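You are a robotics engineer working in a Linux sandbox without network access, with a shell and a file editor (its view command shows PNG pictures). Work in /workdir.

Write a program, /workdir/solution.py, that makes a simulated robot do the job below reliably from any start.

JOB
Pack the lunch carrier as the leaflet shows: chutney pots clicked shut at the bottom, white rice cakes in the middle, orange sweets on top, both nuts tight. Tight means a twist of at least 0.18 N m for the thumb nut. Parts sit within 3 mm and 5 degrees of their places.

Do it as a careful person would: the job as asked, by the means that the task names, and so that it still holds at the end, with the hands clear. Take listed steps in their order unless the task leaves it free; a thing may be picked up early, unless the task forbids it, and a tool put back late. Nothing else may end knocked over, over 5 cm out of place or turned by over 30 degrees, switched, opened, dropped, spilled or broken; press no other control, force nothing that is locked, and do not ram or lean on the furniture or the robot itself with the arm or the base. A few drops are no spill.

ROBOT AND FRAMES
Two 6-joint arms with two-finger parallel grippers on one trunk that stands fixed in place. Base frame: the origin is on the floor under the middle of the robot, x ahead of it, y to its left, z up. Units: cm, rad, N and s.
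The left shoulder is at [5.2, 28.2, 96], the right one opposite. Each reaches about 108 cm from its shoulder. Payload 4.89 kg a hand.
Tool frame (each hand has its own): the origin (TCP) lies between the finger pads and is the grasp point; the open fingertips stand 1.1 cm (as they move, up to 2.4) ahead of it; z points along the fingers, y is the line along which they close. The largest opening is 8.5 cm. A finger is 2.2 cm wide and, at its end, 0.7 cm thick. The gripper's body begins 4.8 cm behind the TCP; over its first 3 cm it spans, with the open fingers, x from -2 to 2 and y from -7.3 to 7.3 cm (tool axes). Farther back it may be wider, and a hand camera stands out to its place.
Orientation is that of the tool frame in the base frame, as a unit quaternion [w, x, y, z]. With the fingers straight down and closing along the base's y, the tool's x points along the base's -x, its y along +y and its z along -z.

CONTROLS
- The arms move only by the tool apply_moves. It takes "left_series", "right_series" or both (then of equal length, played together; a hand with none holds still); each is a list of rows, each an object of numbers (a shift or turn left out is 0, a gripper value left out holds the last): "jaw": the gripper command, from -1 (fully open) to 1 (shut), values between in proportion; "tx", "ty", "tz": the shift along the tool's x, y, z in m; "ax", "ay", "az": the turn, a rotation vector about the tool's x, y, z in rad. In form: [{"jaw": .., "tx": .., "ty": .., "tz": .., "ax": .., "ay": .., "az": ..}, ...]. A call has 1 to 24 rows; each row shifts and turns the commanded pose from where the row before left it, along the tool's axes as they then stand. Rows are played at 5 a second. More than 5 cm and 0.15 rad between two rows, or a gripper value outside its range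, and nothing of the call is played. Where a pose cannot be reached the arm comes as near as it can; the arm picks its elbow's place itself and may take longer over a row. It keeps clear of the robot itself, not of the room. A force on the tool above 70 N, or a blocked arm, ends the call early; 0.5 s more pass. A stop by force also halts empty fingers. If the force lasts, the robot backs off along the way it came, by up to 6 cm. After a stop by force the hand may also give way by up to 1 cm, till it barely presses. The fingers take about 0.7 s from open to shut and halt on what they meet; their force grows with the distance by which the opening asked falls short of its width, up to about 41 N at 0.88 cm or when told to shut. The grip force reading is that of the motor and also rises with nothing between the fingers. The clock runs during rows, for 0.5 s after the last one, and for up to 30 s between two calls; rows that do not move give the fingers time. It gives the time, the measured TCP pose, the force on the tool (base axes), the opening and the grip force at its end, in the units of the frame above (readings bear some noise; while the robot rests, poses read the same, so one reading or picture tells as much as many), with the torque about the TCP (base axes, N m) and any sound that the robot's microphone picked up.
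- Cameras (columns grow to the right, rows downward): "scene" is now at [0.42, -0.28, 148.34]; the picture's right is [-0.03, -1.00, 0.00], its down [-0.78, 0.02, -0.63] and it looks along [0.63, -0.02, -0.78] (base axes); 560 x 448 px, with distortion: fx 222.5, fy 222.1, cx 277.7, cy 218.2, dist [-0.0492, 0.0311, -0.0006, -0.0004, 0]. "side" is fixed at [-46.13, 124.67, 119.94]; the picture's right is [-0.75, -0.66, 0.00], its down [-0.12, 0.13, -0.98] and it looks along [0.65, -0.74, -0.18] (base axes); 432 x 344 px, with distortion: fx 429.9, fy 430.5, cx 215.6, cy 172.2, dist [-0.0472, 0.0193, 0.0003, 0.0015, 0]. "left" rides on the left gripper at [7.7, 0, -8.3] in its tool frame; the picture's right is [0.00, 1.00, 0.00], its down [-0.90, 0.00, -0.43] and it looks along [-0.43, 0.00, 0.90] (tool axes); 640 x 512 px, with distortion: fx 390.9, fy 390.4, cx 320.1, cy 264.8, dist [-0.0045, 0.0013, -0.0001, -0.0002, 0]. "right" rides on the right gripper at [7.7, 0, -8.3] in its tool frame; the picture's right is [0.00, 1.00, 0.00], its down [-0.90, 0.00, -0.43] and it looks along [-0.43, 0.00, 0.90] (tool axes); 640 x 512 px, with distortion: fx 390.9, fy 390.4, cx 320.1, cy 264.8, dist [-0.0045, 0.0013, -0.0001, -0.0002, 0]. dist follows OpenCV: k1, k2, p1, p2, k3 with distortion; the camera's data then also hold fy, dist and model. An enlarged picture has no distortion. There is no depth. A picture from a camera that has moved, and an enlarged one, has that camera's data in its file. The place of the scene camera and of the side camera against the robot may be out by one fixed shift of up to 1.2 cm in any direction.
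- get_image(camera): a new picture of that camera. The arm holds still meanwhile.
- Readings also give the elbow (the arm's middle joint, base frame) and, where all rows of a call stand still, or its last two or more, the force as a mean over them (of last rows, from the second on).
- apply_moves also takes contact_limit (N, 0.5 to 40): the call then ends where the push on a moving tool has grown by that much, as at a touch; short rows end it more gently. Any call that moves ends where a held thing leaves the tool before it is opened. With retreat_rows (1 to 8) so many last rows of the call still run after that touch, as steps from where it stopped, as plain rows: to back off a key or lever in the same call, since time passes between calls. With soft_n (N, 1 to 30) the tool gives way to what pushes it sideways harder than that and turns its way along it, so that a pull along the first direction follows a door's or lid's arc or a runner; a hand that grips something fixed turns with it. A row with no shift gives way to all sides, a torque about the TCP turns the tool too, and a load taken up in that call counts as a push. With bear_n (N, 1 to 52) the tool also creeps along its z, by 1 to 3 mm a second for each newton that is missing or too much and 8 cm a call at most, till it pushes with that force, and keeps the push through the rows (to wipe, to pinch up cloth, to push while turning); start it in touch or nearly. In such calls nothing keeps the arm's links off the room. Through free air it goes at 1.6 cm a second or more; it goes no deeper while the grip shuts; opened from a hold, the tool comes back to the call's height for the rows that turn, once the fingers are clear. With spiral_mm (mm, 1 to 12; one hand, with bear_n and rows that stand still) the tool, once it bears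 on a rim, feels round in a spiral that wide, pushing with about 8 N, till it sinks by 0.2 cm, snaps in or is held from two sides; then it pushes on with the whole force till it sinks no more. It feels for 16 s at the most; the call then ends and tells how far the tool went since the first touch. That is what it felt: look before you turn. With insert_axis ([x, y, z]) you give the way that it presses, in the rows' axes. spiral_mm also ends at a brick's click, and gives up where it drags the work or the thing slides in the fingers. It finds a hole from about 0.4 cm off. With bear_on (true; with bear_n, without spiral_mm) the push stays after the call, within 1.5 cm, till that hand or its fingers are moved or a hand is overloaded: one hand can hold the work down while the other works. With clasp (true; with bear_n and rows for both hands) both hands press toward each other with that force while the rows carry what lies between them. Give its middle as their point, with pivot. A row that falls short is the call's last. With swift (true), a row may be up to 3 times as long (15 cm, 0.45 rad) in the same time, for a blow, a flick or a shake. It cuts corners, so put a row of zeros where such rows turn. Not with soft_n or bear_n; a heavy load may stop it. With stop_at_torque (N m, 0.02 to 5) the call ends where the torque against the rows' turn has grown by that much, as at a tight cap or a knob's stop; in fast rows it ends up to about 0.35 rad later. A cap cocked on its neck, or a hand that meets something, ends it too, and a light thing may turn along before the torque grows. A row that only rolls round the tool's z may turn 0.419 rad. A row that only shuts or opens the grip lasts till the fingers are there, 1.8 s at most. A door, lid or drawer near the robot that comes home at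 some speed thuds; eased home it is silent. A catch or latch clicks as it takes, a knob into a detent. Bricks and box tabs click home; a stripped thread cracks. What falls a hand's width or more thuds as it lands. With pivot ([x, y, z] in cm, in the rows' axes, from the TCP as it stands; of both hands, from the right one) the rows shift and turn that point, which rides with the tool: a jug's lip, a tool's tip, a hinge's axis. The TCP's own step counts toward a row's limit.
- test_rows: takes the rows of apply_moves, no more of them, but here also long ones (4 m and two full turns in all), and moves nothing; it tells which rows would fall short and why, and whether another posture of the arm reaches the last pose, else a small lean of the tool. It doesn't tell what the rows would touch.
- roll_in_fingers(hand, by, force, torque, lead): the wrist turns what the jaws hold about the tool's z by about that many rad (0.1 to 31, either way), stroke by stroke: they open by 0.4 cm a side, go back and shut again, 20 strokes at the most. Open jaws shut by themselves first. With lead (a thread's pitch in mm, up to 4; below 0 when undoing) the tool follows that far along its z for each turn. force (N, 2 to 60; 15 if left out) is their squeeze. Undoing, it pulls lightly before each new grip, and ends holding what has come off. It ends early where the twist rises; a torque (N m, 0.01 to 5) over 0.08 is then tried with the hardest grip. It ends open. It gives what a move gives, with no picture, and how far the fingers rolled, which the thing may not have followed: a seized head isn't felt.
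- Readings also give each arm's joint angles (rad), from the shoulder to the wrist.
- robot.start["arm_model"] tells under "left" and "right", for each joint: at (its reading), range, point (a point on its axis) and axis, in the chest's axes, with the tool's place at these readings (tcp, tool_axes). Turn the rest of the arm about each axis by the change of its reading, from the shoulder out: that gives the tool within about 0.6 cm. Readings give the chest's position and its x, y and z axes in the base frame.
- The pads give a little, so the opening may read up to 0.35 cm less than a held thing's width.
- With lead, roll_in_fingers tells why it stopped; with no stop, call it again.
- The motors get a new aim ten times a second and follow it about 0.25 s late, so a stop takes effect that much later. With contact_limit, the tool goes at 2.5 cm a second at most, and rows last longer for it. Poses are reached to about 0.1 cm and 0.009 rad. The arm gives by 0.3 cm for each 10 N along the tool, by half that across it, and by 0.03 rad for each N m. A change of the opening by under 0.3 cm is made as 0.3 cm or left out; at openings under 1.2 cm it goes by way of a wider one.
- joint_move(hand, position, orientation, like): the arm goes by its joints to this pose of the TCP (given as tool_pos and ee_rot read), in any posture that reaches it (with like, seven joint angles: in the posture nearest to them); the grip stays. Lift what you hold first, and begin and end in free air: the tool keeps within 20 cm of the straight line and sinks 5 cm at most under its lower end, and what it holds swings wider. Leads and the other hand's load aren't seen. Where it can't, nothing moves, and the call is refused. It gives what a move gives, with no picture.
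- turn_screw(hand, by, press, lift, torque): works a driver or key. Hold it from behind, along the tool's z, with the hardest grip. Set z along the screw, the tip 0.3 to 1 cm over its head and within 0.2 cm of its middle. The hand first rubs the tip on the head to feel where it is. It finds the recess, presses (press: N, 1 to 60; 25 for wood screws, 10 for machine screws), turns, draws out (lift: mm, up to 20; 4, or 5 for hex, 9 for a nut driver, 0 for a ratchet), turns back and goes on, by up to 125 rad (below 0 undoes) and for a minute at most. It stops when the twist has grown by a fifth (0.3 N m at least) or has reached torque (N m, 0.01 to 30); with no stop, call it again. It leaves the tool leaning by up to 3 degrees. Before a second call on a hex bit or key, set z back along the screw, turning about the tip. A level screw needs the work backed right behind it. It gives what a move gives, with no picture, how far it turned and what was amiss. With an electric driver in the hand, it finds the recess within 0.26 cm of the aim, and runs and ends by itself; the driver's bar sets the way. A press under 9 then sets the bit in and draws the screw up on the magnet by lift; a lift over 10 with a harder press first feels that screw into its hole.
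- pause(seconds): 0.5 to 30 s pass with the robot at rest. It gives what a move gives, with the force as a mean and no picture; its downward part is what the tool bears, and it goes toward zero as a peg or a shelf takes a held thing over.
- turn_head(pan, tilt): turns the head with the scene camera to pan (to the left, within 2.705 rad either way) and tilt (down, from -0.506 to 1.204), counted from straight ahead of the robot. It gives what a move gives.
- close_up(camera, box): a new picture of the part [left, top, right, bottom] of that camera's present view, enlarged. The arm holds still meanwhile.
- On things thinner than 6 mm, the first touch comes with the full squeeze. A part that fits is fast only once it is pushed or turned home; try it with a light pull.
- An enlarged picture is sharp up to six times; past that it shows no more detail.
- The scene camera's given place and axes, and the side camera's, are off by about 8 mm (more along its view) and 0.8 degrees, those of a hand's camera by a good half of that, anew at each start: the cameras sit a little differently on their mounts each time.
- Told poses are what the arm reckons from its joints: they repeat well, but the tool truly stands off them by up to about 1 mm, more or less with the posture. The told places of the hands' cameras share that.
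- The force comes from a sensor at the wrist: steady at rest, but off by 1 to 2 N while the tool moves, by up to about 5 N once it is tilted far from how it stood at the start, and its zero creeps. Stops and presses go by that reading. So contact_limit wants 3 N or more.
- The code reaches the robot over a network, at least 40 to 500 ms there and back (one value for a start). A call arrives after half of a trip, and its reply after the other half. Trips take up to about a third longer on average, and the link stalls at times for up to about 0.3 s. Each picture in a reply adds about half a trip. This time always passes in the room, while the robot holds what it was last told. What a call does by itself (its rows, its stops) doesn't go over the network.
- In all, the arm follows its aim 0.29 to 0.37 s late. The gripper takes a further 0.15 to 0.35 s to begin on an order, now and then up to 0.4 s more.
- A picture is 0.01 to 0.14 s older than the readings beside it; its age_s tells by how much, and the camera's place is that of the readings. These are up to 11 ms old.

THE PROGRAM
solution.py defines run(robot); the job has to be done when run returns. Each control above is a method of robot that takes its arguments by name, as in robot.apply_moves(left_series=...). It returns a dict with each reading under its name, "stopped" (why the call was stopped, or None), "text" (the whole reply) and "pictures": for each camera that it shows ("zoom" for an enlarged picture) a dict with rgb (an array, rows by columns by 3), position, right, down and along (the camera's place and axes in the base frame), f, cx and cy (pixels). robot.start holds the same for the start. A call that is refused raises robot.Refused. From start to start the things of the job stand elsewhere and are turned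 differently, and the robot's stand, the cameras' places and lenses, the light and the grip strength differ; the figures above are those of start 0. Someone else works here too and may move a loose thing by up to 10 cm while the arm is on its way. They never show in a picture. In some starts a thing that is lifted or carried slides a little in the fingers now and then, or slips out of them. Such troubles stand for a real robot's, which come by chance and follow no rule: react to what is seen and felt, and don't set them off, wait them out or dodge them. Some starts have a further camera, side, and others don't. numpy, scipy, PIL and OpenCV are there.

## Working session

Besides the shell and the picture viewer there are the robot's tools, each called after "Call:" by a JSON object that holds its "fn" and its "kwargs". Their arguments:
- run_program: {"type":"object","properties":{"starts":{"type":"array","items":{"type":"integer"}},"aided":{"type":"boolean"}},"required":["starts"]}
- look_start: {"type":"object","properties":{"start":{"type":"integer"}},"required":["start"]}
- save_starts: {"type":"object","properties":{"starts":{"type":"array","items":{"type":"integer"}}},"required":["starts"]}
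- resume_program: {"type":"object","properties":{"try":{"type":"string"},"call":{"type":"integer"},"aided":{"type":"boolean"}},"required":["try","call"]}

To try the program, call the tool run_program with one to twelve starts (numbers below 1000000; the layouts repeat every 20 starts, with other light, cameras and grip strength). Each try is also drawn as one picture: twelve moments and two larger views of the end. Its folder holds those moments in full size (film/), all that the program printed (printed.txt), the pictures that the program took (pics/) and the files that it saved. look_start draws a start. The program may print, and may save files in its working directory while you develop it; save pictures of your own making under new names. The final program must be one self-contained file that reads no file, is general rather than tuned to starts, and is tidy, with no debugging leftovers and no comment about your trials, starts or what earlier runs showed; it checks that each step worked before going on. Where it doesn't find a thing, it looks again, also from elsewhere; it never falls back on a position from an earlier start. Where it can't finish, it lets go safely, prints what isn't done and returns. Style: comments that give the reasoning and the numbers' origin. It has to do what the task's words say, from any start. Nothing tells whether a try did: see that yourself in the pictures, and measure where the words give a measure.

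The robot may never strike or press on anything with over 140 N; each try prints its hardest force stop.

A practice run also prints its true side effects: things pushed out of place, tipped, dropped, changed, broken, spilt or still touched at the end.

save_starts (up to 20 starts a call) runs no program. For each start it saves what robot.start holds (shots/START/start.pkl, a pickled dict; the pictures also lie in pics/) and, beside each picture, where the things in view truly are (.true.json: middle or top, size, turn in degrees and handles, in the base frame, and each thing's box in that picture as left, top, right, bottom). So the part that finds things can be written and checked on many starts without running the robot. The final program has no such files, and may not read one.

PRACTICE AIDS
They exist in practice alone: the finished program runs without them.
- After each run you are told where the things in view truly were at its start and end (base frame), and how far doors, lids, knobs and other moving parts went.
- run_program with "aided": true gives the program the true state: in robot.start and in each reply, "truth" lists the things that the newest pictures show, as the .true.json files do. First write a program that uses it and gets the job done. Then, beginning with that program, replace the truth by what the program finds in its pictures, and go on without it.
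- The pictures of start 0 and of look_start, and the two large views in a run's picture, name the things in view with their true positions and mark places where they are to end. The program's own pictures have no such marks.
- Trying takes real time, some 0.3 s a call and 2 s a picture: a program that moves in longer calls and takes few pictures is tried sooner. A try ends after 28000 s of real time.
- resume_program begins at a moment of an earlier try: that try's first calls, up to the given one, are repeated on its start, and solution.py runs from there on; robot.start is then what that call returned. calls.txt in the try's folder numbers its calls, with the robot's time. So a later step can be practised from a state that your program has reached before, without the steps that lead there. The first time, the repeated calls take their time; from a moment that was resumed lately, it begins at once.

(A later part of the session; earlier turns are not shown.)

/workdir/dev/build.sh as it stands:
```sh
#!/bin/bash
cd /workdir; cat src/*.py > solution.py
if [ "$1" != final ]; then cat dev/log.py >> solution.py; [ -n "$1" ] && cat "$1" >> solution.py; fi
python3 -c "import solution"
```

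Call:
{"fn": "resume_program", "kwargs": {"try": "056_start76", "call": 434}}

```text
start 76: the program ran to its end; ended at 1657 s after 468 calls; force stops 0; side effects: none; picture: runs/057_start76/film.png
truly, at the start (base frame, cm): carrier frame middle [67.4, -0.1, 81.5], turned -50.0 degrees; lunch tin middle [58.2, -13.3, 76.2], turned -45.0 degrees; lunch tin middle [43.1, 0.9, 76.2], turned 127.0 degrees; lunch tin middle [53.3, 14.0, 76.2], turned -48.0 degrees; carrier lid middle [94.3, -17.2, 75.2], turned -44.0 degrees; carrier handle middle [73.5, 7.6, 76.6], turned -48.0 degrees; chutney pot middle [67.8, -28.1, 75.7], turned -98.0 degrees; rice cake middle [74.6, -30.7, 75.6], turned 139.0 degrees; sweet ball middle [78.9, -37.4, 76.0], turned -38.0 degrees; chutney pot middle [74.9, -16.9, 75.7], turned -8.0 degrees; rice cake middle [79.9, -24.7, 75.6], turned 139.0 degrees; sweet ball middle [88.1, -28.0, 76.0], turned 71.0 degrees; pot lid middle [79.7, -8.7, 74.6], turned 141.0 degrees; thumb nut middle [58.6, 26.1, 74.9], turned -136.0 degrees; pot lid middle [86.3, -3.6, 74.6], turned 151.0 degrees; thumb nut middle [68.9, 28.0, 74.9], turned 171.0 degrees
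truly, at the end (base frame, cm): carrier frame middle [67.6, 0.0, 81.5], turned -51.0 degrees; lunch tin middle [67.6, 0.0, 76.8], turned -51.0 degrees; lunch tin middle [67.6, 0.1, 80.9], turned 129.0 degrees; lunch tin middle [67.6, 0.1, 85.0], turned -51.0 degrees; carrier lid middle [67.5, 0.1, 88.0], turned -51.0 degrees; carrier handle middle [67.6, 0.1, 90.2], turned -51.0 degrees; chutney pot middle [65.2, -1.7, 76.3], turned -19.0 degrees; rice cake middle [65.2, -1.8, 80.3], turned 98.0 degrees; sweet ball middle [65.2, -1.9, 84.8], turned -49.0 degrees; chutney pot middle [69.9, 2.1, 76.3], turned 71.0 degrees; rice cake middle [69.9, 2.0, 80.3], turned 159.0 degrees; sweet ball middle [69.9, 2.0, 84.8], turned 150.0 degrees; pot lid middle [69.9, 2.1, 77.4], turned 160.0 degrees; thumb nut middle [72.3, -5.7, 88.9], turned 152.0 degrees; pot lid middle [65.2, -1.7, 77.4], turned 159.0 degrees; thumb nut middle [62.9, 5.7, 88.9], turned 7.0 degrees
902 The carrier is packed.
```

```bash
cd /workdir; grep -v "^ *[0-9]* *[0-9.]*      " runs/057_start76/log.txt | head -60 | cut -c1-170
```

```text
 434    0.0 SURVEY
 453  810.6 TAKE_STOCK
 453  810.6   found 17 frame[67.5 -0.1 74.1] leaflet[82.5  7.6 74.1] tray[ 77.4 -27.7  74.1] handle[ 57.7 -11.6  74.1] thumb nut[58.6 26.  74.1] thumb nut[68.9 27.9 74.1]
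 455  828.9   fit inspect sweet q 0.08 c 0.00 moved [ 0.12 -0.17  0.  ] [0. 0. 0.] 
 455  828.9   fit inspect sweet q 0.52 c 0.57 moved [ 0.   -0.01  0.  ] [0. 0. 0.] 
 455  828.9   fit confirm carrier lid q 0.28 moved [-0.24  0.49 -0.09] [ 0.   0.  -4.5] 
 455  828.9   fit follow_carrier tin q 0.60 moved [ 0.02  0.05 -0.  ] [0.  0.  0.1] 
 455  828.9   fit inspect frame q 0.76 moved [-0.02 -0.05  0.  ] [ 0.  0. -0.] 
 455  828.9   placed 0 1 2 3 4 5 6 7 8 9 10 11
 455  828.9   search carrier lid[70.7  0.9 87.2] near [70.49 -0.12 92.58] views 8 score 0.42 q 0.96  21s
 455  828.9 EXAMINE carrier lid
 464  870.3   search carrier lid[70.7  0.9 87.2] near [70.73  0.91 88.41] views 4 score 0.67 q 0.94  7s
 464  870.3   examined True carrier lid[70.7  0.9 87.2]
 464  870.3 SET_ASIDE carrier lid
 464  870.3   plan carrier lid [70.71  0.93] cost 0.45 right lean -0 yaw 15 -> 47 [42.63  3.37 74.08] 0.1s
 468  889.1   fit reach carrier lid q 0.91 moved [0.07 0.02 0.03] [ 0.   0.  -0.1] 
 474  897.3   fit check_hold carrier lid q 0.90 moved [ 0.02 -0.01  0.  ] [0.  0.  0.1] 
 474  897.3   fit check_hold carrier lid q 0.89 moved [ 0.01 -0.02  0.02] [ 0.  -0.1 -0. ] 
 477  904.3   fit check_hold carrier lid q 0.93 moved [ 0.05 -0.04  0.  ] [-0.   0.  -0.2] 
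 477  904.3   fit check_hold carrier lid q 0.92 moved [ 0.05 -0.04  0.01] [-0.1  0.  -0.2] 
 487  921.4   fit inspect sweet q 0.94 c 1.00 moved [-0.03 -0.02  0.  ] [0. 0. 0.] 
 487  921.4   fit follow_carrier tin q 0.96 moved [-0.02 -0.02 -0.02] [ 0.  0. -0.] 
 487  921.4   fit confirm sweet q 0.90 c 1.00 moved [-0.02 -0.09  0.  ] [0. 0. 0.] 
 487  921.4   fit confirm sweet q 0.94 c 1.00 moved [0.02 0.03 0.  ] [0. 0. 0.] 
 487  921.4   fit inspect frame q 0.78 moved [ 0.02 -0.    0.  ] [0.  0.  0.1] 
 487  921.4   placed 0 1 2 3 4 5 6 7 8 9 10 11
 487  921.4 PUT 12
 487  921.4   plan carrier lid [42.63  3.37] cost 0.47 right lean -0 yaw 67 -> 40 [67.52 -0.1  86.88] 0.0s
 490  928.1   fit reach carrier lid q 1.00 moved [-0.01  0.03 -0.02] [ 0.   0.  -0.1] 
 496  936.4   fit check_hold carrier lid q 0.92 moved [ 0.08 -0.    0.  ] [0.  0.  0.1] 
 496  936.4   fit check_hold carrier lid q 0.92 moved [ 0.08  0.   -0.01] [0.1 0.1 0.1] 
 499  943.0   fit check_hold carrier lid q 0.88 moved [-0.03  0.01  0.  ] [ 0.  -0.   0.1] 
 499  943.0   fit check_hold carrier lid q 0.88 moved [-0.03  0.01  0.01] [0.5 0.  0.2] 
 500  943.0   fit follow_carrier tin q 0.98 moved [ 0.02 -0.02  0.  ] [ 0.  0. -0.] 
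 500  943.0   fit put frame q 0.54 moved [-0.02 -0.01  0.  ] [ 0.  0. -0.] 
 504  948.6   fit check_hold carrier lid q 0.86 moved [ 0.02  0.01 -0.  ] [ 0.  -0.  -0.1] 
 504  948.6   fit check_hold carrier lid q 0.86 moved [ 0.02  0.02 -0.01] [ 0.1 -0.1 -0.1] 
 512  961.4   fit inspect sweet q 0.04 c 0.00 moved [-0.06 -0.01  0.  ] [ 0.  0. -0.] 
 512  961.4   fit inspect sweet q 0.00 c 0.00 moved [0. 0. 0.] [ 0.  0. -0.] 
 512  961.4   fit confirm carrier lid q 0.98 moved [-0.03 -0.06 -0.02] [ 0.   0.  -0.3] 
 512  961.4   fit inspect frame q 0.63 moved [-0.03 -0.02  0.  ] [0. 0. 0.] 
 512  961.4   placed 0 1 2 3 4 5 6 7 8 9 10 11 12
 512  961.4 PUT 13
 512  961.4   plan handle [ 57.73 -11.61] cost 0.28 left lean -0 yaw -45 -> -50 [67.49 -0.11 87.68] 0.0s
 517  974.3   fit reach handle q 0.93 moved [-0.04 -0.03  0.  ] [0. 0. 0.] 
 523  982.3   fit check_hold handle q 0.95 moved [-0.03  0.07  0.  ] [0.  0.  0.7] 
 523  982.3   fit check_hold handle q 0.96 moved [-0.04  0.04 -0.04] [-0.3  0.3  0.4] 
 526  988.7   fit check_hold handle q 0.87 moved [-0.02 -0.01  0.  ] [ 0.   0.  -0.1] 
 526  988.7   fit check_hold handle q 0.87 moved [-0.04  0.03 -0.02] [0.5 0.5 0.1] 
 527  988.7   fit follow_carrier carrier lid q 1.00 moved [-0.05 -0.02  0.02] [0. 0. 0.] 
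 527  988.7   fit put frame q 0.00 moved [-0.  0.  0.] [0. 0. 0.] 
 532  994.6   fit check_hold handle q 0.86 moved [ 0.03 -0.08 -0.  ] [-0.   0.  -0.6] 
 532  994.6   fit check_hold handle q 0.85 moved [ 0.02 -0.02 -0.03] [ 0.3  0.4 -0. ] 
 541 1010.7   fit confirm handle q 0.89 moved [0.02 0.1  0.  ] [ 0.  0. -0.] 
 541 1010.7   fit inspect frame q 0.98 moved [0.03 0.06 0.  ] [ 0.   0.  -0.2] 
 541 1010.7   placed 0 1 2 3 4 5 6 7 8 9 10 11 12 13
 541 1010.7 PUT 14
 541 1010.7   plan thumb nut [58.64 26.01] cost 0.78 left lean -0 yaw 0 -> -50 [72.26 -5.73 88.68] 0.1s
 541 1010.7   plan thumb nut [68.92 27.88] cost 2.01 left lean -10 yaw 120 -> -80 [72.26 -5.73 88.68] 0.1s
 544 1017.4   fit reach thumb nut q 0.76 moved [-0.03  0.14  0.  ] [0. 0. 0.] 
```

```bash
cd /workdir && dev/build.sh && cp -r src dev/src_058
```

```text
(no output)
```

Call:
{"fn": "run_program", "kwargs": {"starts": [80,81,82,83,84,85,86,87,88,89,90,91]}}

```text
start 80: the program ran to its end; ended at 1559 s after 629 calls; force stops 0; side effects: none; picture: runs/058_start80/film.png
truly, at the start (base frame, cm): carrier frame middle [72.5, -3.2, 81.5], turned -44.0 degrees; lunch tin middle [58.4, -14.7, 76.2], turned 44.0 degrees; lunch tin middle [45.0, -0.1, 76.2], turned -42.0 degrees; lunch tin middle [58.4, 11.1, 76.2], turned -41.0 degrees; carrier lid middle [96.8, -18.9, 75.2], turned -46.0 degrees; carrier handle middle [78.7, 4.2, 76.6], turned -43.0 degrees; chutney pot middle [75.0, -27.2, 75.7], turned -43.0 degrees; rice cake middle [77.8, -32.8, 75.6], turned 138.0 degrees; sweet ball middle [79.2, -43.6, 75.6], turned 32.0 degrees; chutney pot middle [77.4, -21.5, 75.7], turned 138.0 degrees; rice cake middle [83.2, -26.8, 75.6], turned 138.0 degrees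; sweet ball middle [90.2, -32.8, 76.0], turned -122.0 degrees; pot lid middle [83.3, -13.0, 74.6], turned 128.0 degrees; thumb nut middle [66.0, 26.7, 74.9], turned -93.0 degrees; pot lid middle [88.9, -7.6, 74.6], turned 161.0 degrees; thumb nut middle [65.8, 18.8, 74.9], turned 71.0 degrees
truly, at the end (base frame, cm): carrier frame middle [72.5, -3.2, 81.5], turned -44.0 degrees; lunch tin middle [72.5, -3.1, 76.8], turned -45.0 degrees; lunch tin middle [72.6, -3.1, 80.9], turned -44.0 degrees; lunch tin middle [58.4, 11.1, 76.2], turned -41.0 degrees; carrier lid middle [96.8, -18.9, 75.2], turned -46.0 degrees; carrier handle middle [55.1, -18.0, 76.6], turned -45.0 degrees; chutney pot middle [70.5, -5.2, 76.3], turned 52.0 degrees; rice cake middle [77.8, -32.8, 75.6], turned 138.0 degrees; sweet ball middle [79.2, -43.6, 75.6], turned 32.0 degrees; chutney pot middle [74.7, -1.0, 76.3], turned -98.0 degrees; rice cake middle [68.7, 18.7, 75.2], turned 132.0 degrees; sweet ball middle [90.2, -32.8, 76.0], turned -122.0 degrees; pot lid middle [74.7, -1.0, 77.4], turned 163.0 degrees; thumb nut middle [66.0, 26.7, 74.9], turned -93.0 degrees; pot lid middle [70.5, -5.2, 77.4], turned 123.0 degrees; thumb nut middle [63.8, 19.5, 74.9], turned 69.0 degrees
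253 rice cake has slipped out.
304 rice cake has slipped out.
346 rice cake has slipped out.
386 rice cake has slipped out.
426 rice cake has slipped out.
465 rice cake has slipped out.
505 rice cake has slipped out.
547 rice cake has slipped out.
586 rice cake has slipped out.
626 rice cake has slipped out.
629 Not done: placing a rice cake (step 7), placing a rice cake (step 8),

start 81: the program ran to its end; ended at 1576 s after 867 calls; force stops 0; side effects: none; picture: runs/058_start81/film.png
truly, at the start (base frame, cm): carrier frame middle [71.9, -3.5, 81.5], turned -41.0 degrees; lunch tin middle [60.6, -15.0, 76.2], turned -41.0 degrees; lunch tin middle [44.8, 0.5, 76.2], turned -52.0 degrees; lunch tin middle [58.7, 11.0, 76.2], turned -52.0 degrees; carrier lid middle [95.3, -20.3, 75.2], turned -39.0 degrees; carrier handle middle [79.2, 3.6, 76.6], turned -52.0 degrees; chutney pot middle [71.4, -25.2, 75.7], turned 106.0 degrees; rice cake middle [75.9, -33.6, 75.6], turned 130.0 degrees; sweet ball middle [84.0, -37.0, 76.0], turned -160.0 degrees; chutney pot middle [79.0, -21.3, 75.7], turned -166.0 degrees; rice cake middle [82.0, -28.5, 75.6], turned 130.0 degrees; sweet ball middle [93.6, -37.7, 75.6], turned 79.0 degrees; pot lid middle [82.1, -13.1, 74.6], turned 151.0 degrees; thumb nut middle [67.7, 20.3, 74.9], turned -21.0 degrees; pot lid middle [89.3, -7.4, 74.6], turned 137.0 degrees; thumb nut middle [70.3, 14.1, 74.9], turned 79.0 degrees
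truly, at the end (base frame, cm): carrier frame middle [72.0, -3.5, 81.5], turned -41.0 degrees; lunch tin middle [72.0, -3.4, 76.8], turned -41.0 degrees; lunch tin middle [71.9, -3.5, 80.9], turned -40.0 degrees; lunch tin middle [72.0, -3.4, 85.0], turned -41.0 degrees; carrier lid middle [72.0, -3.4, 88.0], turned -41.0 degrees; carrier handle middle [71.9, -3.4, 90.2], turned -40.0 degrees; chutney pot middle [74.1, -1.0, 76.3], turned -154.0 degrees; rice cake middle [73.9, -1.1, 80.3], turned 170.0 degrees; sweet ball middle [73.8, -1.2, 84.8], turned -102.0 degrees; rice cake middle [70.0, -5.7, 80.3], turned 129.0 degrees; thumb nut middle [77.6, -8.3, 88.9], turned -55.0 degrees; thumb nut middle [66.4, 1.4, 88.9], turned -51.0 degrees; light switch rocker middle [69.6, 48.4, 119.3], turned to 7.0 degrees (shut -7.0, open 7.0)
truly, parts that move: light switch rocker turns from -7 (shut) to 7 (open) degrees: 7 at the start, 7 to 7 on the way, 7 at the end
867 The carrier is packed.

start 82: the program ran to its end; ended at 2403 s after 1267 calls; force stops 0; side effects: none; picture: runs/058_start82/film.png
truly, at the start (base frame, cm): carrier frame middle [69.1, 6.7, 81.5], turned -43.0 degrees; lunch tin middle [55.4, -3.5, 76.2], turned 46.0 degrees; lunch tin middle [40.2, 9.8, 76.2], turned -14.0 degrees; lunch tin middle [57.5, 22.5, 76.2], turned -49.0 degrees; carrier lid middle [92.4, -8.2, 75.2], turned -47.0 degrees; carrier handle middle [76.4, 14.1, 76.6], turned -44.0 degrees; chutney pot middle [66.5, -17.6, 75.7], turned 21.0 degrees; rice cake middle [73.9, -22.8, 75.6], turned -38.0 degrees; sweet ball middle [82.9, -24.8, 76.0], turned -148.0 degrees; chutney pot middle [73.3, -12.9, 75.7], turned 140.0 degrees; rice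 cake middle [79.4, -18.0, 75.6], turned 140.0 degrees; sweet ball middle [62.5, -23.5, 75.6], turned -16.0 degrees; pot lid middle [79.4, -2.5, 74.6], turned 136.0 degrees; thumb nut middle [73.7, 40.3, 74.9], turned 163.0 degrees; pot lid middle [84.1, 3.4, 74.6], turned 137.0 degrees; thumb nut middle [72.3, 31.3, 74.9], turned 163.0 degrees
truly, at the end (base frame, cm): carrier frame middle [81.9, -6.1, 82.0], turned -53.0 degrees; lunch tin middle [81.7, -6.5, 77.3], turned -54.0 degrees; lunch tin middle [81.9, -6.1, 81.4], turned -53.0 degrees; lunch tin middle [82.1, -5.9, 85.5], turned -53.0 degrees; carrier lid middle [82.3, -5.7, 88.5], turned -53.0 degrees; carrier handle middle [82.4, -5.6, 90.7], turned -53.0 degrees; sweet ball middle [85.1, -3.6, 85.0], turned -93.0 degrees; chutney pot middle [84.6, -4.9, 76.6], turned -170.0 degrees; rice cake middle [79.6, -7.9, 81.1], turned 93.0 degrees; thumb nut middle [59.6, 7.9, 74.9], turned 108.0 degrees; pot lid middle [84.7, -4.8, 77.6], turned 108.0 degrees; thumb nut middle [86.7, -11.5, 89.6], turned 31.0 degrees; light switch rocker middle [66.1, 59.0, 119.3], turned to 7.0 degrees (shut -7.0, open 7.0)
truly, parts that move: light switch rocker turns from -7 (shut) to 7 (open) degrees: 7 at the start, 7 to 7 on the way, 7 at the end
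649 thumb nut is not in its place.
688 Trouble: out of reach.
834 hands do not both get at the carrier.
955 thumb nut is not in its place.
990 fingers missed the thumb nut.
1106 thumb nut is not in its place.
1174 thumb nut has slipped out.
1218 carrier is not where it was.
1258 carrier is not where it was.
1267 Not done: placing a thumb nut (step 14), placing a thumb nut (step 15)

start 83: the program ran to its end; ended at 1392 s after 765 calls; force stops 0; side effects: none; picture: runs/058_start83/film.png
truly, at the start (base frame, cm): carrier frame middle [66.8, -4.6, 81.5], turned -46.0 degrees; lunch tin middle [53.9, -14.4, 76.2], turned -56.0 degrees; lunch tin middle [38.8, -0.3, 76.2], turned -49.0 degrees; lunch tin middle [49.4, 10.9, 76.2], turned -47.0 degrees; carrier lid middle [90.4, -20.1, 75.2], turned -53.0 degrees; carrier handle middle [71.6, 7.0, 76.6], turned -46.0 degrees; chutney pot middle [64.3, -29.0, 75.7], turned 138.0 degrees; rice cake middle [70.2, -34.3, 75.6], turned 138.0 degrees; sweet ball middle [75.2, -38.6, 76.0], turned -55.0 degrees; chutney pot middle [68.8, -21.2, 75.7], turned 89.0 degrees; rice cake middle [75.5, -28.4, 75.6], turned 138.0 degrees; sweet ball middle [83.8, -33.0, 76.0], turned 82.0 degrees; pot lid middle [77.6, -13.3, 74.6], turned 129.0 degrees; thumb nut middle [65.9, 25.3, 74.9], turned 146.0 degrees; pot lid middle [83.4, -6.6, 74.6], turned 138.0 degrees; thumb nut middle [54.8, 21.7, 74.9], turned 12.0 degrees
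truly, at the end (base frame, cm): carrier frame middle [66.8, -4.6, 81.5], turned -46.0 degrees; lunch tin middle [66.8, -4.4, 76.8], turned -46.0 degrees; lunch tin middle [66.9, -4.6, 80.9], turned -46.0 degrees; lunch tin middle [66.8, -4.5, 85.0], turned -46.0 degrees; carrier lid middle [66.8, -4.5, 88.0], turned -46.0 degrees; carrier handle middle [66.8, -4.6, 90.2], turned -46.0 degrees; chutney pot middle [69.0, -2.4, 76.3], turned -169.0 degrees; rice cake middle [64.7, -6.6, 80.3], turned -179.0 degrees; sweet ball middle [69.0, -2.4, 84.8], turned -2.0 degrees; chutney pot middle [64.7, -6.5, 76.3], turned 82.0 degrees; rice cake middle [69.0, -2.5, 80.3], turned 172.0 degrees; sweet ball middle [64.6, -6.6, 84.8], turned 115.0 degrees; pot lid middle [64.7, -6.5, 77.4], turned 162.0 degrees; thumb nut middle [61.7, 0.8, 88.9], turned -52.0 degrees; pot lid middle [69.0, -2.4, 77.5], turned 142.0 degrees; thumb nut middle [72.0, -9.9, 88.9], turned -50.0 degrees
765 The carrier is packed.

start 84: the program ran to its end; ended at 1722 s after 875 calls; force stops 0; side effects: none; picture: runs/058_start84/film.png
truly, at the start (base frame, cm): carrier frame middle [65.1, 2.8, 81.5], turned -45.0 degrees; lunch tin middle [53.8, -9.0, 76.2], turned -44.0 degrees; lunch tin middle [40.1, 3.5, 76.2], turned -45.0 degrees; lunch tin middle [52.6, 17.3, 76.2], turned -43.0 degrees; carrier lid middle [90.5, -14.5, 75.2], turned -43.0 degrees; carrier handle middle [74.4, 11.5, 76.6], turned -42.0 degrees; chutney pot middle [65.6, -20.5, 75.7], turned -127.0 degrees; rice cake middle [69.5, -25.6, 75.6], turned 131.0 degrees; sweet ball middle [74.7, -31.5, 76.0], turned 131.0 degrees; chutney pot middle [70.4, -14.4, 75.7], turned 131.0 degrees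; rice cake middle [76.6, -21.8, 75.6], turned 127.0 degrees; sweet ball middle [80.8, -26.3, 76.0], turned 131.0 degrees; pot lid middle [76.5, -4.7, 74.6], turned -26.0 degrees; thumb nut middle [55.7, 32.0, 74.9], turned -56.0 degrees; pot lid middle [81.9, 0.2, 74.6], turned 128.0 degrees; thumb nut middle [63.4, 30.1, 74.9], turned 44.0 degrees
truly, at the end (base frame, cm): carrier frame middle [65.0, 2.8, 81.5], turned -45.0 degrees; lunch tin middle [65.0, 2.9, 76.8], turned -44.0 degrees; lunch tin middle [65.0, 3.0, 80.9], turned -45.0 degrees; lunch tin middle [65.0, 2.9, 85.0], turned -44.0 degrees; carrier lid middle [64.9, 2.9, 88.0], turned -44.0 degrees; carrier handle middle [65.1, 2.9, 90.2], turned 136.0 degrees; chutney pot middle [67.2, 5.1, 76.3], turned 0.0 degrees; rice cake middle [67.1, 5.0, 80.3], turned 175.0 degrees; sweet ball middle [62.9, 0.7, 84.8], turned -173.0 degrees; chutney pot middle [63.0, 0.9, 76.3], turned -173.0 degrees; rice cake middle [62.9, 0.8, 80.3], turned -178.0 degrees; sweet ball middle [67.1, 5.0, 84.8], turned -173.0 degrees; pot lid middle [63.0, 0.9, 77.4], turned 0.0 degrees; thumb nut middle [70.3, -2.3, 88.9], turned -129.0 degrees; pot lid middle [67.2, 5.1, 77.4], turned 104.0 degrees; thumb nut middle [59.7, 8.0, 88.9], turned 13.0 degrees
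205 handle has slipped out.
667 thumb nut is not in its place.
875 The carrier is packed.

start 85: the program ran to its end; ended at 1567 s after 856 calls; force stops 0; side effects: none; picture: runs/058_start85/film.png
truly, at the start (base frame, cm): carrier frame middle [68.5, 1.7, 81.5], turned -42.0 degrees; lunch tin middle [57.6, -12.9, 76.2], turned -43.0 degrees; lunch tin middle [38.8, 4.9, 76.2], turned 12.0 degrees; lunch tin middle [54.2, 16.8, 76.2], turned 140.0 degrees; carrier lid middle [92.6, -16.3, 75.2], turned -45.0 degrees; carrier handle middle [76.2, 6.9, 76.6], turned -45.0 degrees; chutney pot middle [66.5, -28.5, 75.7], turned -169.0 degrees; rice cake middle [72.9, -31.6, 75.6], turned 132.0 degrees; sweet ball middle [78.2, -37.4, 76.0], turned 132.0 degrees; chutney pot middle [75.1, -18.8, 75.7], turned 80.0 degrees; rice cake middle [78.8, -26.2, 75.6], turned 132.0 degrees; sweet ball middle [85.3, -31.2, 76.0], turned 29.0 degrees; pot lid middle [79.2, -9.8, 74.6], turned 151.0 degrees; thumb nut middle [67.2, 30.8, 74.9], turned -21.0 degrees; pot lid middle [84.0, -4.2, 74.6], turned 122.0 degrees; thumb nut middle [63.0, 26.8, 74.9], turned 117.0 degrees
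truly, at the end (base frame, cm): carrier frame middle [68.5, 1.6, 81.5], turned -42.0 degrees; lunch tin middle [68.6, 1.7, 76.8], turned -42.0 degrees; lunch tin middle [68.5, 1.8, 85.0], turned -42.0 degrees; lunch tin middle [68.5, 1.6, 80.9], turned 137.0 degrees; carrier lid middle [68.5, 1.7, 88.0], turned -43.0 degrees; carrier handle middle [68.5, 1.6, 90.2], turned -43.0 degrees; chutney pot middle [70.6, 3.9, 76.3], turned -76.0 degrees; rice cake middle [66.4, -0.5, 80.3], turned 178.0 degrees; sweet ball middle [70.5, 4.0, 84.8], turned -170.0 degrees; thumb nut middle [63.1, 6.6, 88.9], turned 140.0 degrees; thumb nut middle [74.0, -3.4, 88.9], turned 33.0 degrees; light switch rocker middle [66.1, 51.9, 119.3], turned to 7.0 degrees (shut -7.0, open 7.0)
truly, parts that move: light switch rocker turns from -7 (shut) to 7 (open) degrees: 7 at the start, 7 to 7 on the way, 7 at the end
856 The carrier is packed.

start 86: the program ran to its end; ended at 1337 s after 796 calls; force stops 0; side effects: none; picture: runs/058_start86/film.png
truly, at the start (base frame, cm): carrier frame middle [63.8, -4.0, 81.5], turned -50.0 degrees; lunch tin middle [54.5, -17.8, 76.2], turned -50.0 degrees; lunch tin middle [36.8, -0.2, 76.2], turned -28.0 degrees; lunch tin middle [49.4, 10.4, 76.2], turned -46.0 degrees; carrier lid middle [89.6, -19.5, 75.2], turned -51.0 degrees; carrier handle middle [73.0, 4.1, 76.6], turned -43.0 degrees; chutney pot middle [67.0, -29.2, 75.7], turned 109.0 degrees; rice cake middle [72.0, -34.1, 75.6], turned 135.0 degrees; sweet ball middle [76.5, -39.3, 76.0], turned -2.0 degrees; chutney pot middle [72.2, -22.8, 75.7], turned 135.0 degrees; rice cake middle [77.7, -28.4, 75.6], turned 135.0 degrees; sweet ball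 middle [83.3, -34.1, 76.0], turned 135.0 degrees; pot lid middle [75.4, -13.1, 74.6], turned 137.0 degrees; thumb nut middle [52.1, 21.7, 74.9], turned 177.0 degrees; pot lid middle [81.2, -7.0, 74.6], turned 36.0 degrees; thumb nut middle [58.9, 19.9, 74.9], turned -156.0 degrees
truly, at the end (base frame, cm): carrier frame middle [63.8, -3.9, 81.5], turned -50.0 degrees; lunch tin middle [63.8, -3.9, 76.8], turned -51.0 degrees; lunch tin middle [63.8, -3.9, 80.9], turned -51.0 degrees; lunch tin middle [63.8, -3.9, 85.0], turned -51.0 degrees; carrier lid middle [63.9, -3.8, 88.0], turned -51.0 degrees; carrier handle middle [63.9, -3.9, 90.2], turned -51.0 degrees; chutney pot middle [61.6, -5.8, 76.3], turned 148.0 degrees; rice cake middle [61.6, -5.7, 80.3], turned 174.0 degrees; sweet ball middle [66.1, -1.9, 84.8], turned 28.0 degrees; chutney pot middle [66.3, -1.9, 76.3], turned -176.0 degrees; rice cake middle [66.1, -2.0, 80.3], turned 164.0 degrees; sweet ball middle [61.5, -5.7, 84.8], turned -176.0 degrees; pot lid middle [61.6, -5.8, 77.4], turned 156.0 degrees; thumb nut middle [59.1, 1.8, 88.9], turned 92.0 degrees; pot lid middle [66.3, -1.9, 77.4], turned -5.0 degrees; thumb nut middle [68.5, -9.6, 88.9], turned 141.0 degrees
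796 The carrier is packed.

start 87: the program ran to its end; ended at 1460 s after 845 calls; force stops 0; side effects: none; picture: runs/058_start87/film.png
truly, at the start (base frame, cm): carrier frame middle [71.1, -3.8, 81.5], turned -45.0 degrees; lunch tin middle [60.1, -17.1, 76.2], turned -134.0 degrees; lunch tin middle [41.5, -1.6, 76.2], turned 116.0 degrees; lunch tin middle [54.9, 9.0, 76.2], turned -47.0 degrees; carrier lid middle [97.0, -20.5, 75.2], turned -46.0 degrees; carrier handle middle [77.7, 3.5, 76.6], turned -45.0 degrees; chutney pot middle [72.6, -28.8, 75.7], turned 135.0 degrees; rice cake middle [78.2, -34.4, 75.6], turned 135.0 degrees; sweet ball middle [90.9, -35.8, 76.0], turned 8.0 degrees; chutney pot middle [80.3, -21.9, 75.7], turned 153.0 degrees; rice cake middle [83.9, -28.8, 75.6], turned 135.0 degrees; sweet ball middle [72.3, -38.4, 75.6], turned 106.0 degrees; pot lid middle [82.9, -14.3, 74.6], turned 128.0 degrees; thumb nut middle [75.2, 20.8, 74.9], turned 112.0 degrees; pot lid middle [89.1, -8.0, 74.6], turned 147.0 degrees; thumb nut middle [63.0, 17.6, 74.9], turned 109.0 degrees
truly, at the end (base frame, cm): carrier frame middle [71.2, -3.7, 81.5], turned -45.0 degrees; lunch tin middle [71.2, -3.7, 76.8], turned 136.0 degrees; lunch tin middle [71.2, -3.7, 80.9], turned 135.0 degrees; lunch tin middle [71.2, -3.8, 85.0], turned -45.0 degrees; carrier lid middle [71.2, -3.6, 88.0], turned -45.0 degrees; carrier handle middle [71.2, -3.8, 90.2], turned -45.0 degrees; chutney pot middle [73.3, -1.5, 76.3], turned -169.0 degrees; rice cake middle [69.1, -5.7, 80.3], turned 170.0 degrees; sweet ball middle [69.1, -5.9, 84.8], turned 102.0 degrees; chutney pot middle [69.1, -5.8, 76.3], turned 148.0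 degrees; rice cake middle [73.3, -1.6, 80.3], turned 170.0 degrees; sweet ball middle [73.3, -1.6, 84.8], turned 111.0 degrees; pot lid middle [73.3, -1.5, 77.4], turned 153.0 degrees; thumb nut middle [65.9, 1.5, 88.9], turned 80.0 degrees; pot lid middle [69.1, -5.8, 77.4], turned 143.0 degrees; thumb nut middle [76.4, -8.9, 88.9], turned -5.0 degrees
237 tin is not where it was.
845 The carrier is packed.

start 88: the program ran to its end; ended at 1639 s after 866 calls; force stops 0; side effects: none; picture: runs/058_start88/film.png
truly, at the start (base frame, cm): carrier frame middle [72.4, -3.0, 81.5], turned -43.0 degrees; lunch tin middle [62.2, -15.9, 76.2], turned -49.0 degrees; lunch tin middle [48.3, -2.0, 76.2], turned -49.0 degrees; lunch tin middle [57.5, 10.7, 76.2], turned -43.0 degrees; carrier lid middle [96.3, -22.4, 75.2], turned -40.0 degrees; carrier handle middle [79.8, 3.4, 76.6], turned -45.0 degrees; chutney pot middle [68.7, -28.6, 75.7], turned 82.0 degrees; rice cake middle [76.7, -34.9, 75.6], turned 133.0 degrees; sweet ball middle [82.1, -40.7, 76.0], turned 133.0 degrees; chutney pot middle [77.2, -23.6, 75.7], turned 133.0 degrees; rice cake middle [82.6, -29.4, 75.6], turned 133.0 degrees; sweet ball middle [87.9, -35.2, 76.0], turned 133.0 degrees; pot lid middle [82.9, -11.6, 74.6], turned 149.0 degrees; thumb nut middle [66.9, 21.8, 74.9], turned -125.0 degrees; pot lid middle [88.6, -7.6, 74.6], turned 131.0 degrees; thumb nut middle [69.1, 13.7, 74.9], turned 107.0 degrees
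truly, at the end (base frame, cm): carrier frame middle [72.6, -3.0, 81.5], turned -43.0 degrees; lunch tin middle [72.6, -3.0, 76.8], turned -43.0 degrees; lunch tin middle [72.6, -3.0, 80.9], turned -43.0 degrees; lunch tin middle [72.5, -2.9, 85.0], turned -43.0 degrees; carrier lid middle [72.6, -2.9, 88.0], turned -43.0 degrees; carrier handle middle [72.6, -3.0, 90.2], turned -43.0 degrees; chutney pot middle [70.6, -5.0, 76.3], turned 89.0 degrees; rice cake middle [74.6, -0.7, 80.3], turned 179.0 degrees; sweet ball middle [70.5, -5.1, 84.8], turned -170.0 degrees; chutney pot middle [74.7, -0.8, 76.3], turned -170.0 degrees; rice cake middle [70.6, -5.1, 80.3], turned 179.0 degrees; sweet ball middle [74.6, -0.8, 84.8], turned -171.0 degrees; thumb nut middle [67.2, 2.0, 88.9], turned 162.0 degrees; pot lid middle [70.6, -5.0, 77.4], turned 118.0 degrees; thumb nut middle [78.0, -8.1, 88.9], turned 2.0 degrees; light switch rocker middle [69.6, 48.4, 119.3], turned to 7.0 degrees (shut -7.0, open 7.0)
truly, parts that move: light switch rocker turns from -7 (shut) to 7 (open) degrees: 7 at the start, 7 to 7 on the way, 7 at the end
54 tin has slipped out.
866 The carrier is packed.

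start 89: the program ran to its end; ended at 1505 s after 859 calls; force stops 0; side effects: none; picture: runs/058_start89/film.png
truly, at the start (base frame, cm): carrier frame middle [70.8, -5.0, 81.5], turned -52.0 degrees; lunch tin middle [57.5, -18.3, 76.2], turned 151.0 degrees; lunch tin middle [44.5, -0.9, 76.2], turned -48.0 degrees; lunch tin middle [56.4, 9.7, 76.2], turned -42.0 degrees; carrier lid middle [95.6, -19.4, 75.2], turned -43.0 degrees; carrier handle middle [75.8, 4.2, 76.6], turned -42.0 degrees; chutney pot middle [71.5, -29.2, 75.7], turned 142.0 degrees; rice cake middle [77.8, -34.1, 75.6], turned 142.0 degrees; sweet ball middle [79.7, -44.4, 75.6], turned -107.0 degrees; chutney pot middle [75.1, -21.5, 75.7], turned -146.0 degrees; rice cake middle [82.7, -27.7, 75.6], turned 142.0 degrees; sweet ball middle [88.9, -32.6, 76.0], turned 142.0 degrees; pot lid middle [85.1, -11.0, 74.6], turned 129.0 degrees; thumb nut middle [70.2, 24.7, 74.9], turned -12.0 degrees; pot lid middle [87.4, -3.5, 74.6], turned -139.0 degrees; thumb nut middle [65.3, 15.7, 74.9], turned 126.0 degrees
truly, at the end (base frame, cm): carrier frame middle [70.9, -5.0, 81.5], turned -52.0 degrees; lunch tin middle [71.0, -4.9, 80.9], turned 128.0 degrees; lunch tin middle [71.0, -5.0, 76.8], turned -52.0 degrees; lunch tin middle [70.9, -5.0, 85.0], turned -52.0 degrees; carrier lid middle [70.9, -5.0, 88.0], turned -52.0 degrees; carrier handle middle [70.9, -5.0, 90.2], turned -52.0 degrees; chutney pot middle [73.4, -3.1, 76.3], turned 180.0 degrees; rice cake middle [73.3, -3.1, 80.3], turned 160.0 degrees; sweet ball middle [68.5, -6.9, 84.8], turned -129.0 degrees; chutney pot middle [68.6, -6.7, 76.3], turned -68.0 degrees; rice cake middle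 [68.6, -6.8, 80.3], turned 169.0 degrees; sweet ball middle [73.3, -3.2, 84.8], turned 157.0 degrees; pot lid middle [73.4, -3.1, 77.4], turned -134.0 degrees; thumb nut middle [66.4, 0.8, 88.9], turned -48.0 degrees; pot lid middle [68.6, -6.7, 77.5], turned -142.0 degrees; thumb nut middle [75.4, -10.9, 88.9], turned 23.0 degrees
366 sweet is not where it was.
859 The carrier is packed.

start 90: the program ran to its end; ended at 1543 s after 897 calls; force stops 0; side effects: none; picture: runs/058_start90/film.png
truly, at the start (base frame, cm): carrier frame middle [71.0, 3.5, 81.5], turned -50.0 degrees; lunch tin middle [59.1, -8.3, 76.2], turned 43.0 degrees; lunch tin middle [45.6, 5.8, 76.2], turned -44.0 degrees; lunch tin middle [55.7, 16.9, 76.2], turned -40.0 degrees; carrier lid middle [95.1, -12.4, 75.2], turned -46.0 degrees; carrier handle middle [80.2, 10.2, 76.6], turned -39.0 degrees; chutney pot middle [71.0, -18.8, 75.7], turned 127.0 degrees; rice cake middle [75.8, -25.1, 75.6], turned 127.0 degrees; sweet ball middle [80.6, -31.4, 76.0], turned 127.0 degrees; chutney pot middle [77.4, -14.0, 75.7], turned 127.0 degrees; rice cake middle [82.2, -20.3, 75.6], turned 127.0 degrees; sweet ball middle [87.0, -26.6, 76.0], turned 127.0 degrees; pot lid middle [83.7, -5.0, 74.6], turned 142.0 degrees; thumb nut middle [68.8, 37.0, 74.9], turned -110.0 degrees; pot lid middle [89.0, 0.7, 74.6], turned 151.0 degrees; thumb nut middle [67.9, 21.2, 74.9], turned 29.0 degrees
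truly, at the end (base frame, cm): carrier frame middle [71.2, 3.5, 81.5], turned -50.0 degrees; lunch tin middle [71.3, 3.6, 76.8], turned -50.0 degrees; lunch tin middle [71.1, 3.6, 80.9], turned -50.0 degrees; lunch tin middle [71.2, 3.6, 85.0], turned -51.0 degrees; carrier lid middle [71.3, 3.6, 88.0], turned -50.0 degrees; carrier handle middle [71.3, 3.6, 90.2], turned -50.0 degrees; chutney pot middle [69.0, 1.8, 76.3], turned -174.0 degrees; rice cake middle [73.5, 5.6, 80.3], turned 168.0 degrees; sweet ball middle [73.5, 5.5, 84.8], turned -173.0 degrees; chutney pot middle [73.7, 5.7, 76.3], turned -173.0 degrees; rice cake middle [68.9, 1.7, 80.3], turned 168.0 degrees; sweet ball middle [68.9, 1.8, 84.8], turned -173.0 degrees; thumb nut middle [76.0, -2.1, 88.9], turned 165.0 degrees; pot lid middle [69.0, 1.8, 77.4], turned -159.0 degrees; thumb nut middle [66.5, 9.2, 88.9], turned -82.0 degrees; light switch rocker middle [69.6, 55.5, 119.3], turned to 7.0 degrees (shut -7.0, open 7.0)
truly, parts that move: light switch rocker turns from -7 (shut) to 7 (open) degrees: 7 at the start, 7 to 7 on the way, 7 at the end
897 The carrier is packed.

start 91: the program ran to its end; ended at 1540 s after 822 calls; force stops 0; side effects: none; picture: runs/058_start91/film.png
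truly, at the start (base frame, cm): carrier frame middle [76.4, 0.5, 81.5], turned -49.0 degrees; lunch tin middle [65.1, -11.8, 76.2], turned 129.0 degrees; lunch tin middle [47.6, 2.4, 76.2], turned -67.0 degrees; lunch tin middle [61.8, 14.4, 76.2], turned -49.0 degrees; carrier lid middle [106.3, -11.2, 75.2], turned -41.0 degrees; carrier handle middle [79.3, 13.7, 76.6], turned -47.0 degrees; chutney pot middle [76.4, -23.9, 75.7], turned 136.0 degrees; rice cake middle [82.2, -29.3, 75.6], turned 136.0 degrees; sweet ball middle [87.9, -34.8, 76.0], turned 136.0 degrees; chutney pot middle [83.4, -15.9, 75.7], turned -54.0 degrees; rice cake middle [88.4, -24.8, 75.6], turned -58.0 degrees; sweet ball middle [96.0, -27.9, 76.0], turned -31.0 degrees; pot lid middle [86.6, -8.3, 74.6], turned 139.0 degrees; thumb nut middle [63.7, 28.2, 74.9], turned 99.0 degrees; pot lid middle [94.2, -4.1, 74.6], turned 21.0 degrees; thumb nut middle [68.1, 22.7, 74.9], turned 124.0 degrees
truly, at the end (base frame, cm): carrier frame middle [76.4, 0.6, 81.5], turned -49.0 degrees; lunch tin middle [76.4, 0.6, 76.8], turned 131.0 degrees; lunch tin middle [76.4, 0.5, 85.0], turned -49.0 degrees; lunch tin middle [76.4, 0.6, 80.9], turned -49.0 degrees; carrier lid middle [76.5, 0.6, 88.0], turned -49.0 degrees; carrier handle middle [76.5, 0.6, 90.2], turned -48.0 degrees; chutney pot middle [78.7, 2.6, 76.3], turned 177.0 degrees; rice cake middle [74.2, -1.4, 80.3], turned 177.0 degrees; sweet ball middle [78.6, 2.5, 84.8], turned -173.0 degrees; chutney pot middle [74.1, -1.3, 76.3], turned 28.0 degrees; rice cake middle [78.6, 2.5, 80.3], turned -36.0 degrees; sweet ball middle [74.0, -1.4, 84.8], turned 60.0 degrees; pot lid middle [78.7, 2.6, 77.4], turned -180.0 degrees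; thumb nut middle [71.6, 6.1, 88.9], turned 9.0 degrees; pot lid middle [74.1, -1.3, 77.4], turned 32.0 degrees; thumb nut middle [81.3, -5.0, 88.9], turned -14.0 degrees
613 thumb nut is not in its place.
822 The carrier is packed.
```

```bash
cd /workdir; awk '$1>=240 && $1<=350' runs/058_start80/log.txt | grep -v "found\|placed\|fit \(confirm\|inspect\|follow\)\|w 8.5\|w 8.4" | cut -c1-190
```

```text
 241  466.4 PUT 7
 241  466.4   plan rice cake [ 83.25 -26.88] cost 1.98 right lean -0 yaw 10 -> 46 [74.62 -1.03 79.12] 0.1s
 241  466.4   plan rice cake [ 77.86 -32.78] cost 1.98 right lean -0 yaw 10 -> 46 [74.62 -1.03 79.12] 0.1s
 242  468.8      apply r  [41.3, -47.45, 109.8] F [-0.7, -0.2, 0.2] Mz 0.04 w 5.99 g 0.1  
 246  479.7   fit reach rice cake q 0.71 moved [0.06 0.02 0.  ] [0. 0. 0.] 
 249  485.7      apply r {'contact_limit': 5} [83.25, -26.85, 77.16] F [-0.6, 0.5, 0.3] Mz 0.04 w 5.99 g 0.1  
 250  487.9      apply r  [83.32, -26.86, 77.24] F [-0.4, 0.2, 1.2] Mz 0.04 w 4.35 g 2.1  
 251  487.9   fit check_hold rice cake q 0.92 moved [-0.03 -0.01  0.  ] [0. 0. 0.] 
 251  487.9   fit check_hold rice cake q 0.93 moved [-0.07 -0.    0.03] [0. 0. 0.] 
 253  493.8      apply r  [74.75, -1.1, 98.23] F [-0.5, 0.2, 0.7] Mz 0.03 w 4.29 g 0.2 thud the held thing left the tool; the commanded pose i
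 253  493.8 !! TROUBLE in put the rice cake has slipped out
 253  493.8 !! PRINT Trouble: the rice cake has slipped out.
 253  493.8 EMPTY_HAND
 254  495.2      apply r  [74.76, -1.11, 98.26] F [-0.6, 0.2, 0.8] Mz 0.03 w 5.48 g 0.0  
 255  497.0 SURVEY
 275  538.5 TAKE_STOCK
 275  538.5 EXAMINE rice cake
 284  577.6   search rice cake[68.9 19.4 74.2]t7 near [68.88 19.55 75.22] views 4 score 0.54 q 0.68  7s
 284  577.6   examined True rice cake[68.9 19.4 74.2]t7
 284  577.6 EXAMINE thumb nut
 293  604.8   search thumb nut[63.8 19.5 74. ] near [63.81 19.43 74.97] views 4 score 0.81 q 0.79  8s
 293  604.8   examined True thumb nut[63.8 19.5 74. ]
 295  616.2 RESCUE rice cake
 295  616.2   rescue plan rice cake[68.9 19.4 74.2]t7 cost 0.47 left width 4.35 hand 8 -> 0 goal [43.13  2.87 74.02] t0 4.4s
 296  622.2      apply l  [74.11, -0.4, 99.22] F [0.0, 1.8, 0.4] Mz 0.04 w 5.48 g 0.0  
 298  626.6   fit reach rice cake q 0.75 moved [-0.   -0.25  0.4 ] [ 0. -0.  0.] 
 302  633.8      apply l {'contact_limit': 5} [68.34, 19.0, 77.76] F [0.1, -0.2, 0.5] Mz 0.01 w 5.48 g 0.1  
 303  635.5      apply l  [68.39, 18.98, 77.83] F [0.3, -0.4, 2.7] Mz 0.03 w 4.32 g 1.9  
 304  636.6      apply l  [68.28, 18.98, 79.44] F [0.3, -0.1, -0.5] Mz -0.01 w 4.29 g 0.1  the held thing left the tool; the commanded pose i
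 304  636.6 !! TROUBLE in rescue the rice cake has slipped out
 304  636.6 !! PRINT Trouble: the rice cake has slipped out.
 304  636.6 EMPTY_HAND
 305  638.1      apply l  [68.29, 18.98, 79.43] F [0.4, -0.1, -0.7] Mz 0.0 w 5.48 g 0.1  
 306  639.9 SURVEY
 324  671.1 TAKE_STOCK
 324  671.1 EXAMINE rice cake
 333  710.8   search rice cake[68.9 19.3 74.2]t7 near [68.78 19.25 75.22] views 4 score 0.52 q 0.68  7s
 333  710.8   examined True rice cake[68.9 19.3 74.2]t7
 335  721.2 RESCUE rice cake
 335  721.2   rescue plan rice cake[68.9 19.3 74.2]t7 cost 0.46 left width 4.35 hand 8 -> 0 goal [46.13 -3.13 74.02] t0 5.0s
 336  727.8      apply l  [74.19, -0.29, 99.13] F [-0.1, 1.4, 0.1] Mz 0.05 w 5.51 g 0.2  
 338  732.1   fit reach rice cake q 0.78 moved [-0.16 -0.17  0.37] [-0. -0. -0.] 
 342  739.3      apply l {'contact_limit': 5} [68.29, 18.99, 77.79] F [0.2, -0.4, 0.4] Mz 0.01 w 5.51 g 0.1  
 343  741.3      apply l  [68.3, 18.98, 77.87] F [0.3, -0.5, 1.2] Mz 0.02 w 4.35 g 0.8  
 344  742.8      apply l  [68.27, 19.02, 77.75] F [0.2, -0.2, 0.4] Mz 0.0 w 5.56 g 0.1  
 345  744.6      apply l  [68.3, 19.03, 77.87] F [0.1, -0.3, 2.7] Mz 0.0 w 4.32 g 1.4  
 346  745.8      apply l  [68.23, 19.01, 79.49] F [-0.1, -0.5, -0.6] Mz -0.02 w 4.29 g 0.1  the held thing left the tool; the commanded pose i
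 346  745.8 !! TROUBLE in rescue the rice cake has slipped out
 346  745.8 !! PRINT Trouble: the rice cake has slipped out.
 346  745.8 EMPTY_HAND
 347  747.2      apply l  [68.24, 19.01, 79.48] F [0.1, -0.6, -0.7] Mz -0.02 w 5.56 g 0.1  
 348  749.2 SURVEY
```

```bash
cd /workdir && awk '$1>=636 && $1<=720' runs/058_start82/log.txt | grep -v "w 8.5\|w 8.4" | cut -c1-210
```

```text
 639 1110.5      apply l {'contact_limit': 4} [63.96, 11.25, 92.46] F [-0.3, -0.2, -0.1] Mz 0.01 w 2.57 g 20.1  
 640 1112.1      apply l {'contact_limit': 3} [63.97, 11.26, 92.37] F [0.2, 0.0, 0.4] Mz -0.01 w 2.57 g 20.6  the force on the tool changed by as much as was as
 643 1117.2      apply l {'contact_limit': 4} [63.71, 11.31, 92.45] F [0.7, 0.6, 0.3] Mz -0.02 w 2.57 g 19.6  
 644 1118.7      apply l {'contact_limit': 3} [63.68, 11.32, 92.35] F [0.9, -0.5, 1.3] Mz -0.01 w 2.57 g 19.6  the force on the tool changed by as much as was as
 645 1120.1      apply l  [63.68, 11.32, 92.36] F [0.5, -0.5, 0.8] Mz 0.0 w 3.4 g 0.2  
 649 1127.7   fit follow_carrier handle q 0.89 moved [0.01 0.07 0.  ] [0.  0.  0.2] 
 649 1127.7   fit confirm thumb nut q 0.34 moved [0.77 0.44 0.  ] [ 0.  0. -0.] 
 649 1127.7   fit confirm thumb nut q 0.77 moved [-0.02  0.01  0.  ] [0. 0. 0.] 
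 649 1127.7   fit inspect frame q 0.48 moved [0.12 0.09 0.  ] [ 0.   0.  -0.8] 
 649 1127.7   placed 0 1 2 3 4 5 6 7 8 9 10 11 12 13 14
 649 1127.7 !! TROUBLE in put the thumb nut is not in its place
 649 1127.7 !! PRINT Trouble: the thumb nut is not in its place.
 649 1127.7 EMPTY_HAND
 651 1130.8 SURVEY
 668 1156.7 TAKE_STOCK
 668 1156.7   found 18 frame[69.2  6.4 74. ] leaflet[86.8  9.4 74. ] tray[ 76.8 -21.   74. ] thumb nut[38.3 16.4 74. ]
 668 1156.7 EXAMINE thumb nut
 677 1184.6   search thumb nut[38.3 16.4 75.9]t179 near [38.29 16.39 74.94] views 4 score 0.82 q 0.84  6s
 677 1184.6   examined True thumb nut[38.3 16.4 75.9]t179
 679 1195.0   fit follow_carrier handle q 0.93 moved [0.08 0.01 0.  ] [0.  0.  1.6] 
 679 1195.0   fit confirm thumb nut q 0.76 moved [-0.01  0.    0.  ] [0. 0. 0.] 
 679 1195.0   fit inspect frame q 0.26 moved [0.02 0.24 0.  ] [ 0.   0.  -2.6] 
 679 1195.0   placed 0 1 2 3 4 5 6 7 8 9 10 11 12 13 14
 679 1195.0 RESCUE thumb nut
 679 1195.0   rescue plan thumb nut[38.3 16.4 75.9]t179 cost 41.11 right width 2.6 hand 60 -> 20 goal [45.38 16.62 75.51] t99 2.9s
 680 1200.0      apply r  [37.51, -36.62, 109.88] F [-0.1, -0.3, 0.5] Mz -0.01 w 3.6 g 0.1  
 684 1210.8   fit reach thumb nut q 0.79 moved [0.05 0.05 0.08] [-0. -0.  0.] 
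 688 1215.5      apply r {'contact_limit': 5} [37.74, 17.62, 81.61] F [-3.3, 1.2, 0.4] Mz 0.31 w 3.6 g 0.0  
 688 1215.5 !! TROUBLE in rescue out of reach
 688 1215.5 !! PRINT Trouble: out of reach.
 688 1215.5 EMPTY_HAND
 689 1216.8      apply r  [37.74, 17.62, 81.61] F [-2.9, 1.2, 0.4] Mz 0.25 w 4.19 g 0.0  
 690 1218.6 SURVEY
 709 1253.9 TAKE_STOCK
 709 1253.9   found 18 frame[69.2  6.4 74. ] leaflet[86.8  9.4 74. ] tray[ 76.8 -21.1  74. ] thumb nut[38.4 16.4 74. ]
 711 1266.2   fit follow_carrier handle q 0.88 moved [0.08 0.01 0.  ] [0.  0.  1.1] 
 711 1266.2   fit confirm thumb nut q 0.79 moved [ 0.03 -0.01  0.  ] [ 0.  0. -0.] 
 711 1266.2   fit inspect frame q 0.78 moved [0.25 0.16 0.  ] [ 0.   0.  -1.6] 
 711 1266.2   placed 0 1 2 3 4 5 6 7 8 9 10 11 12 13 14
 711 1266.2 PUT 15
 711 1266.2   plan thumb nut [38.36 16.41] cost 0.84 right lean -0 yaw 50 -> -44 [64.23 11.38 88.59] 0.0s
 712 1268.2      apply r  [66.87, 3.98, 99.06] F [0.5, 0.5, 0.6] Mz 0.0 w 4.03 g 0.0  
 715 1275.4   fit reach thumb nut q 0.68 moved [-0.19  0.04  0.  ] [ 0.  0. -0.] 
 719 1281.9      apply r {'contact_limit': 5} [38.18, 16.27, 77.32] F [0.1, 0.1, 1.1] Mz 0.0 w 4.03 g 0.0  
 720 1283.5      apply r  [38.18, 16.27, 77.33] F [0.1, 0.6, 1.1] Mz 0.0 w 2.51 g 20.1  
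```

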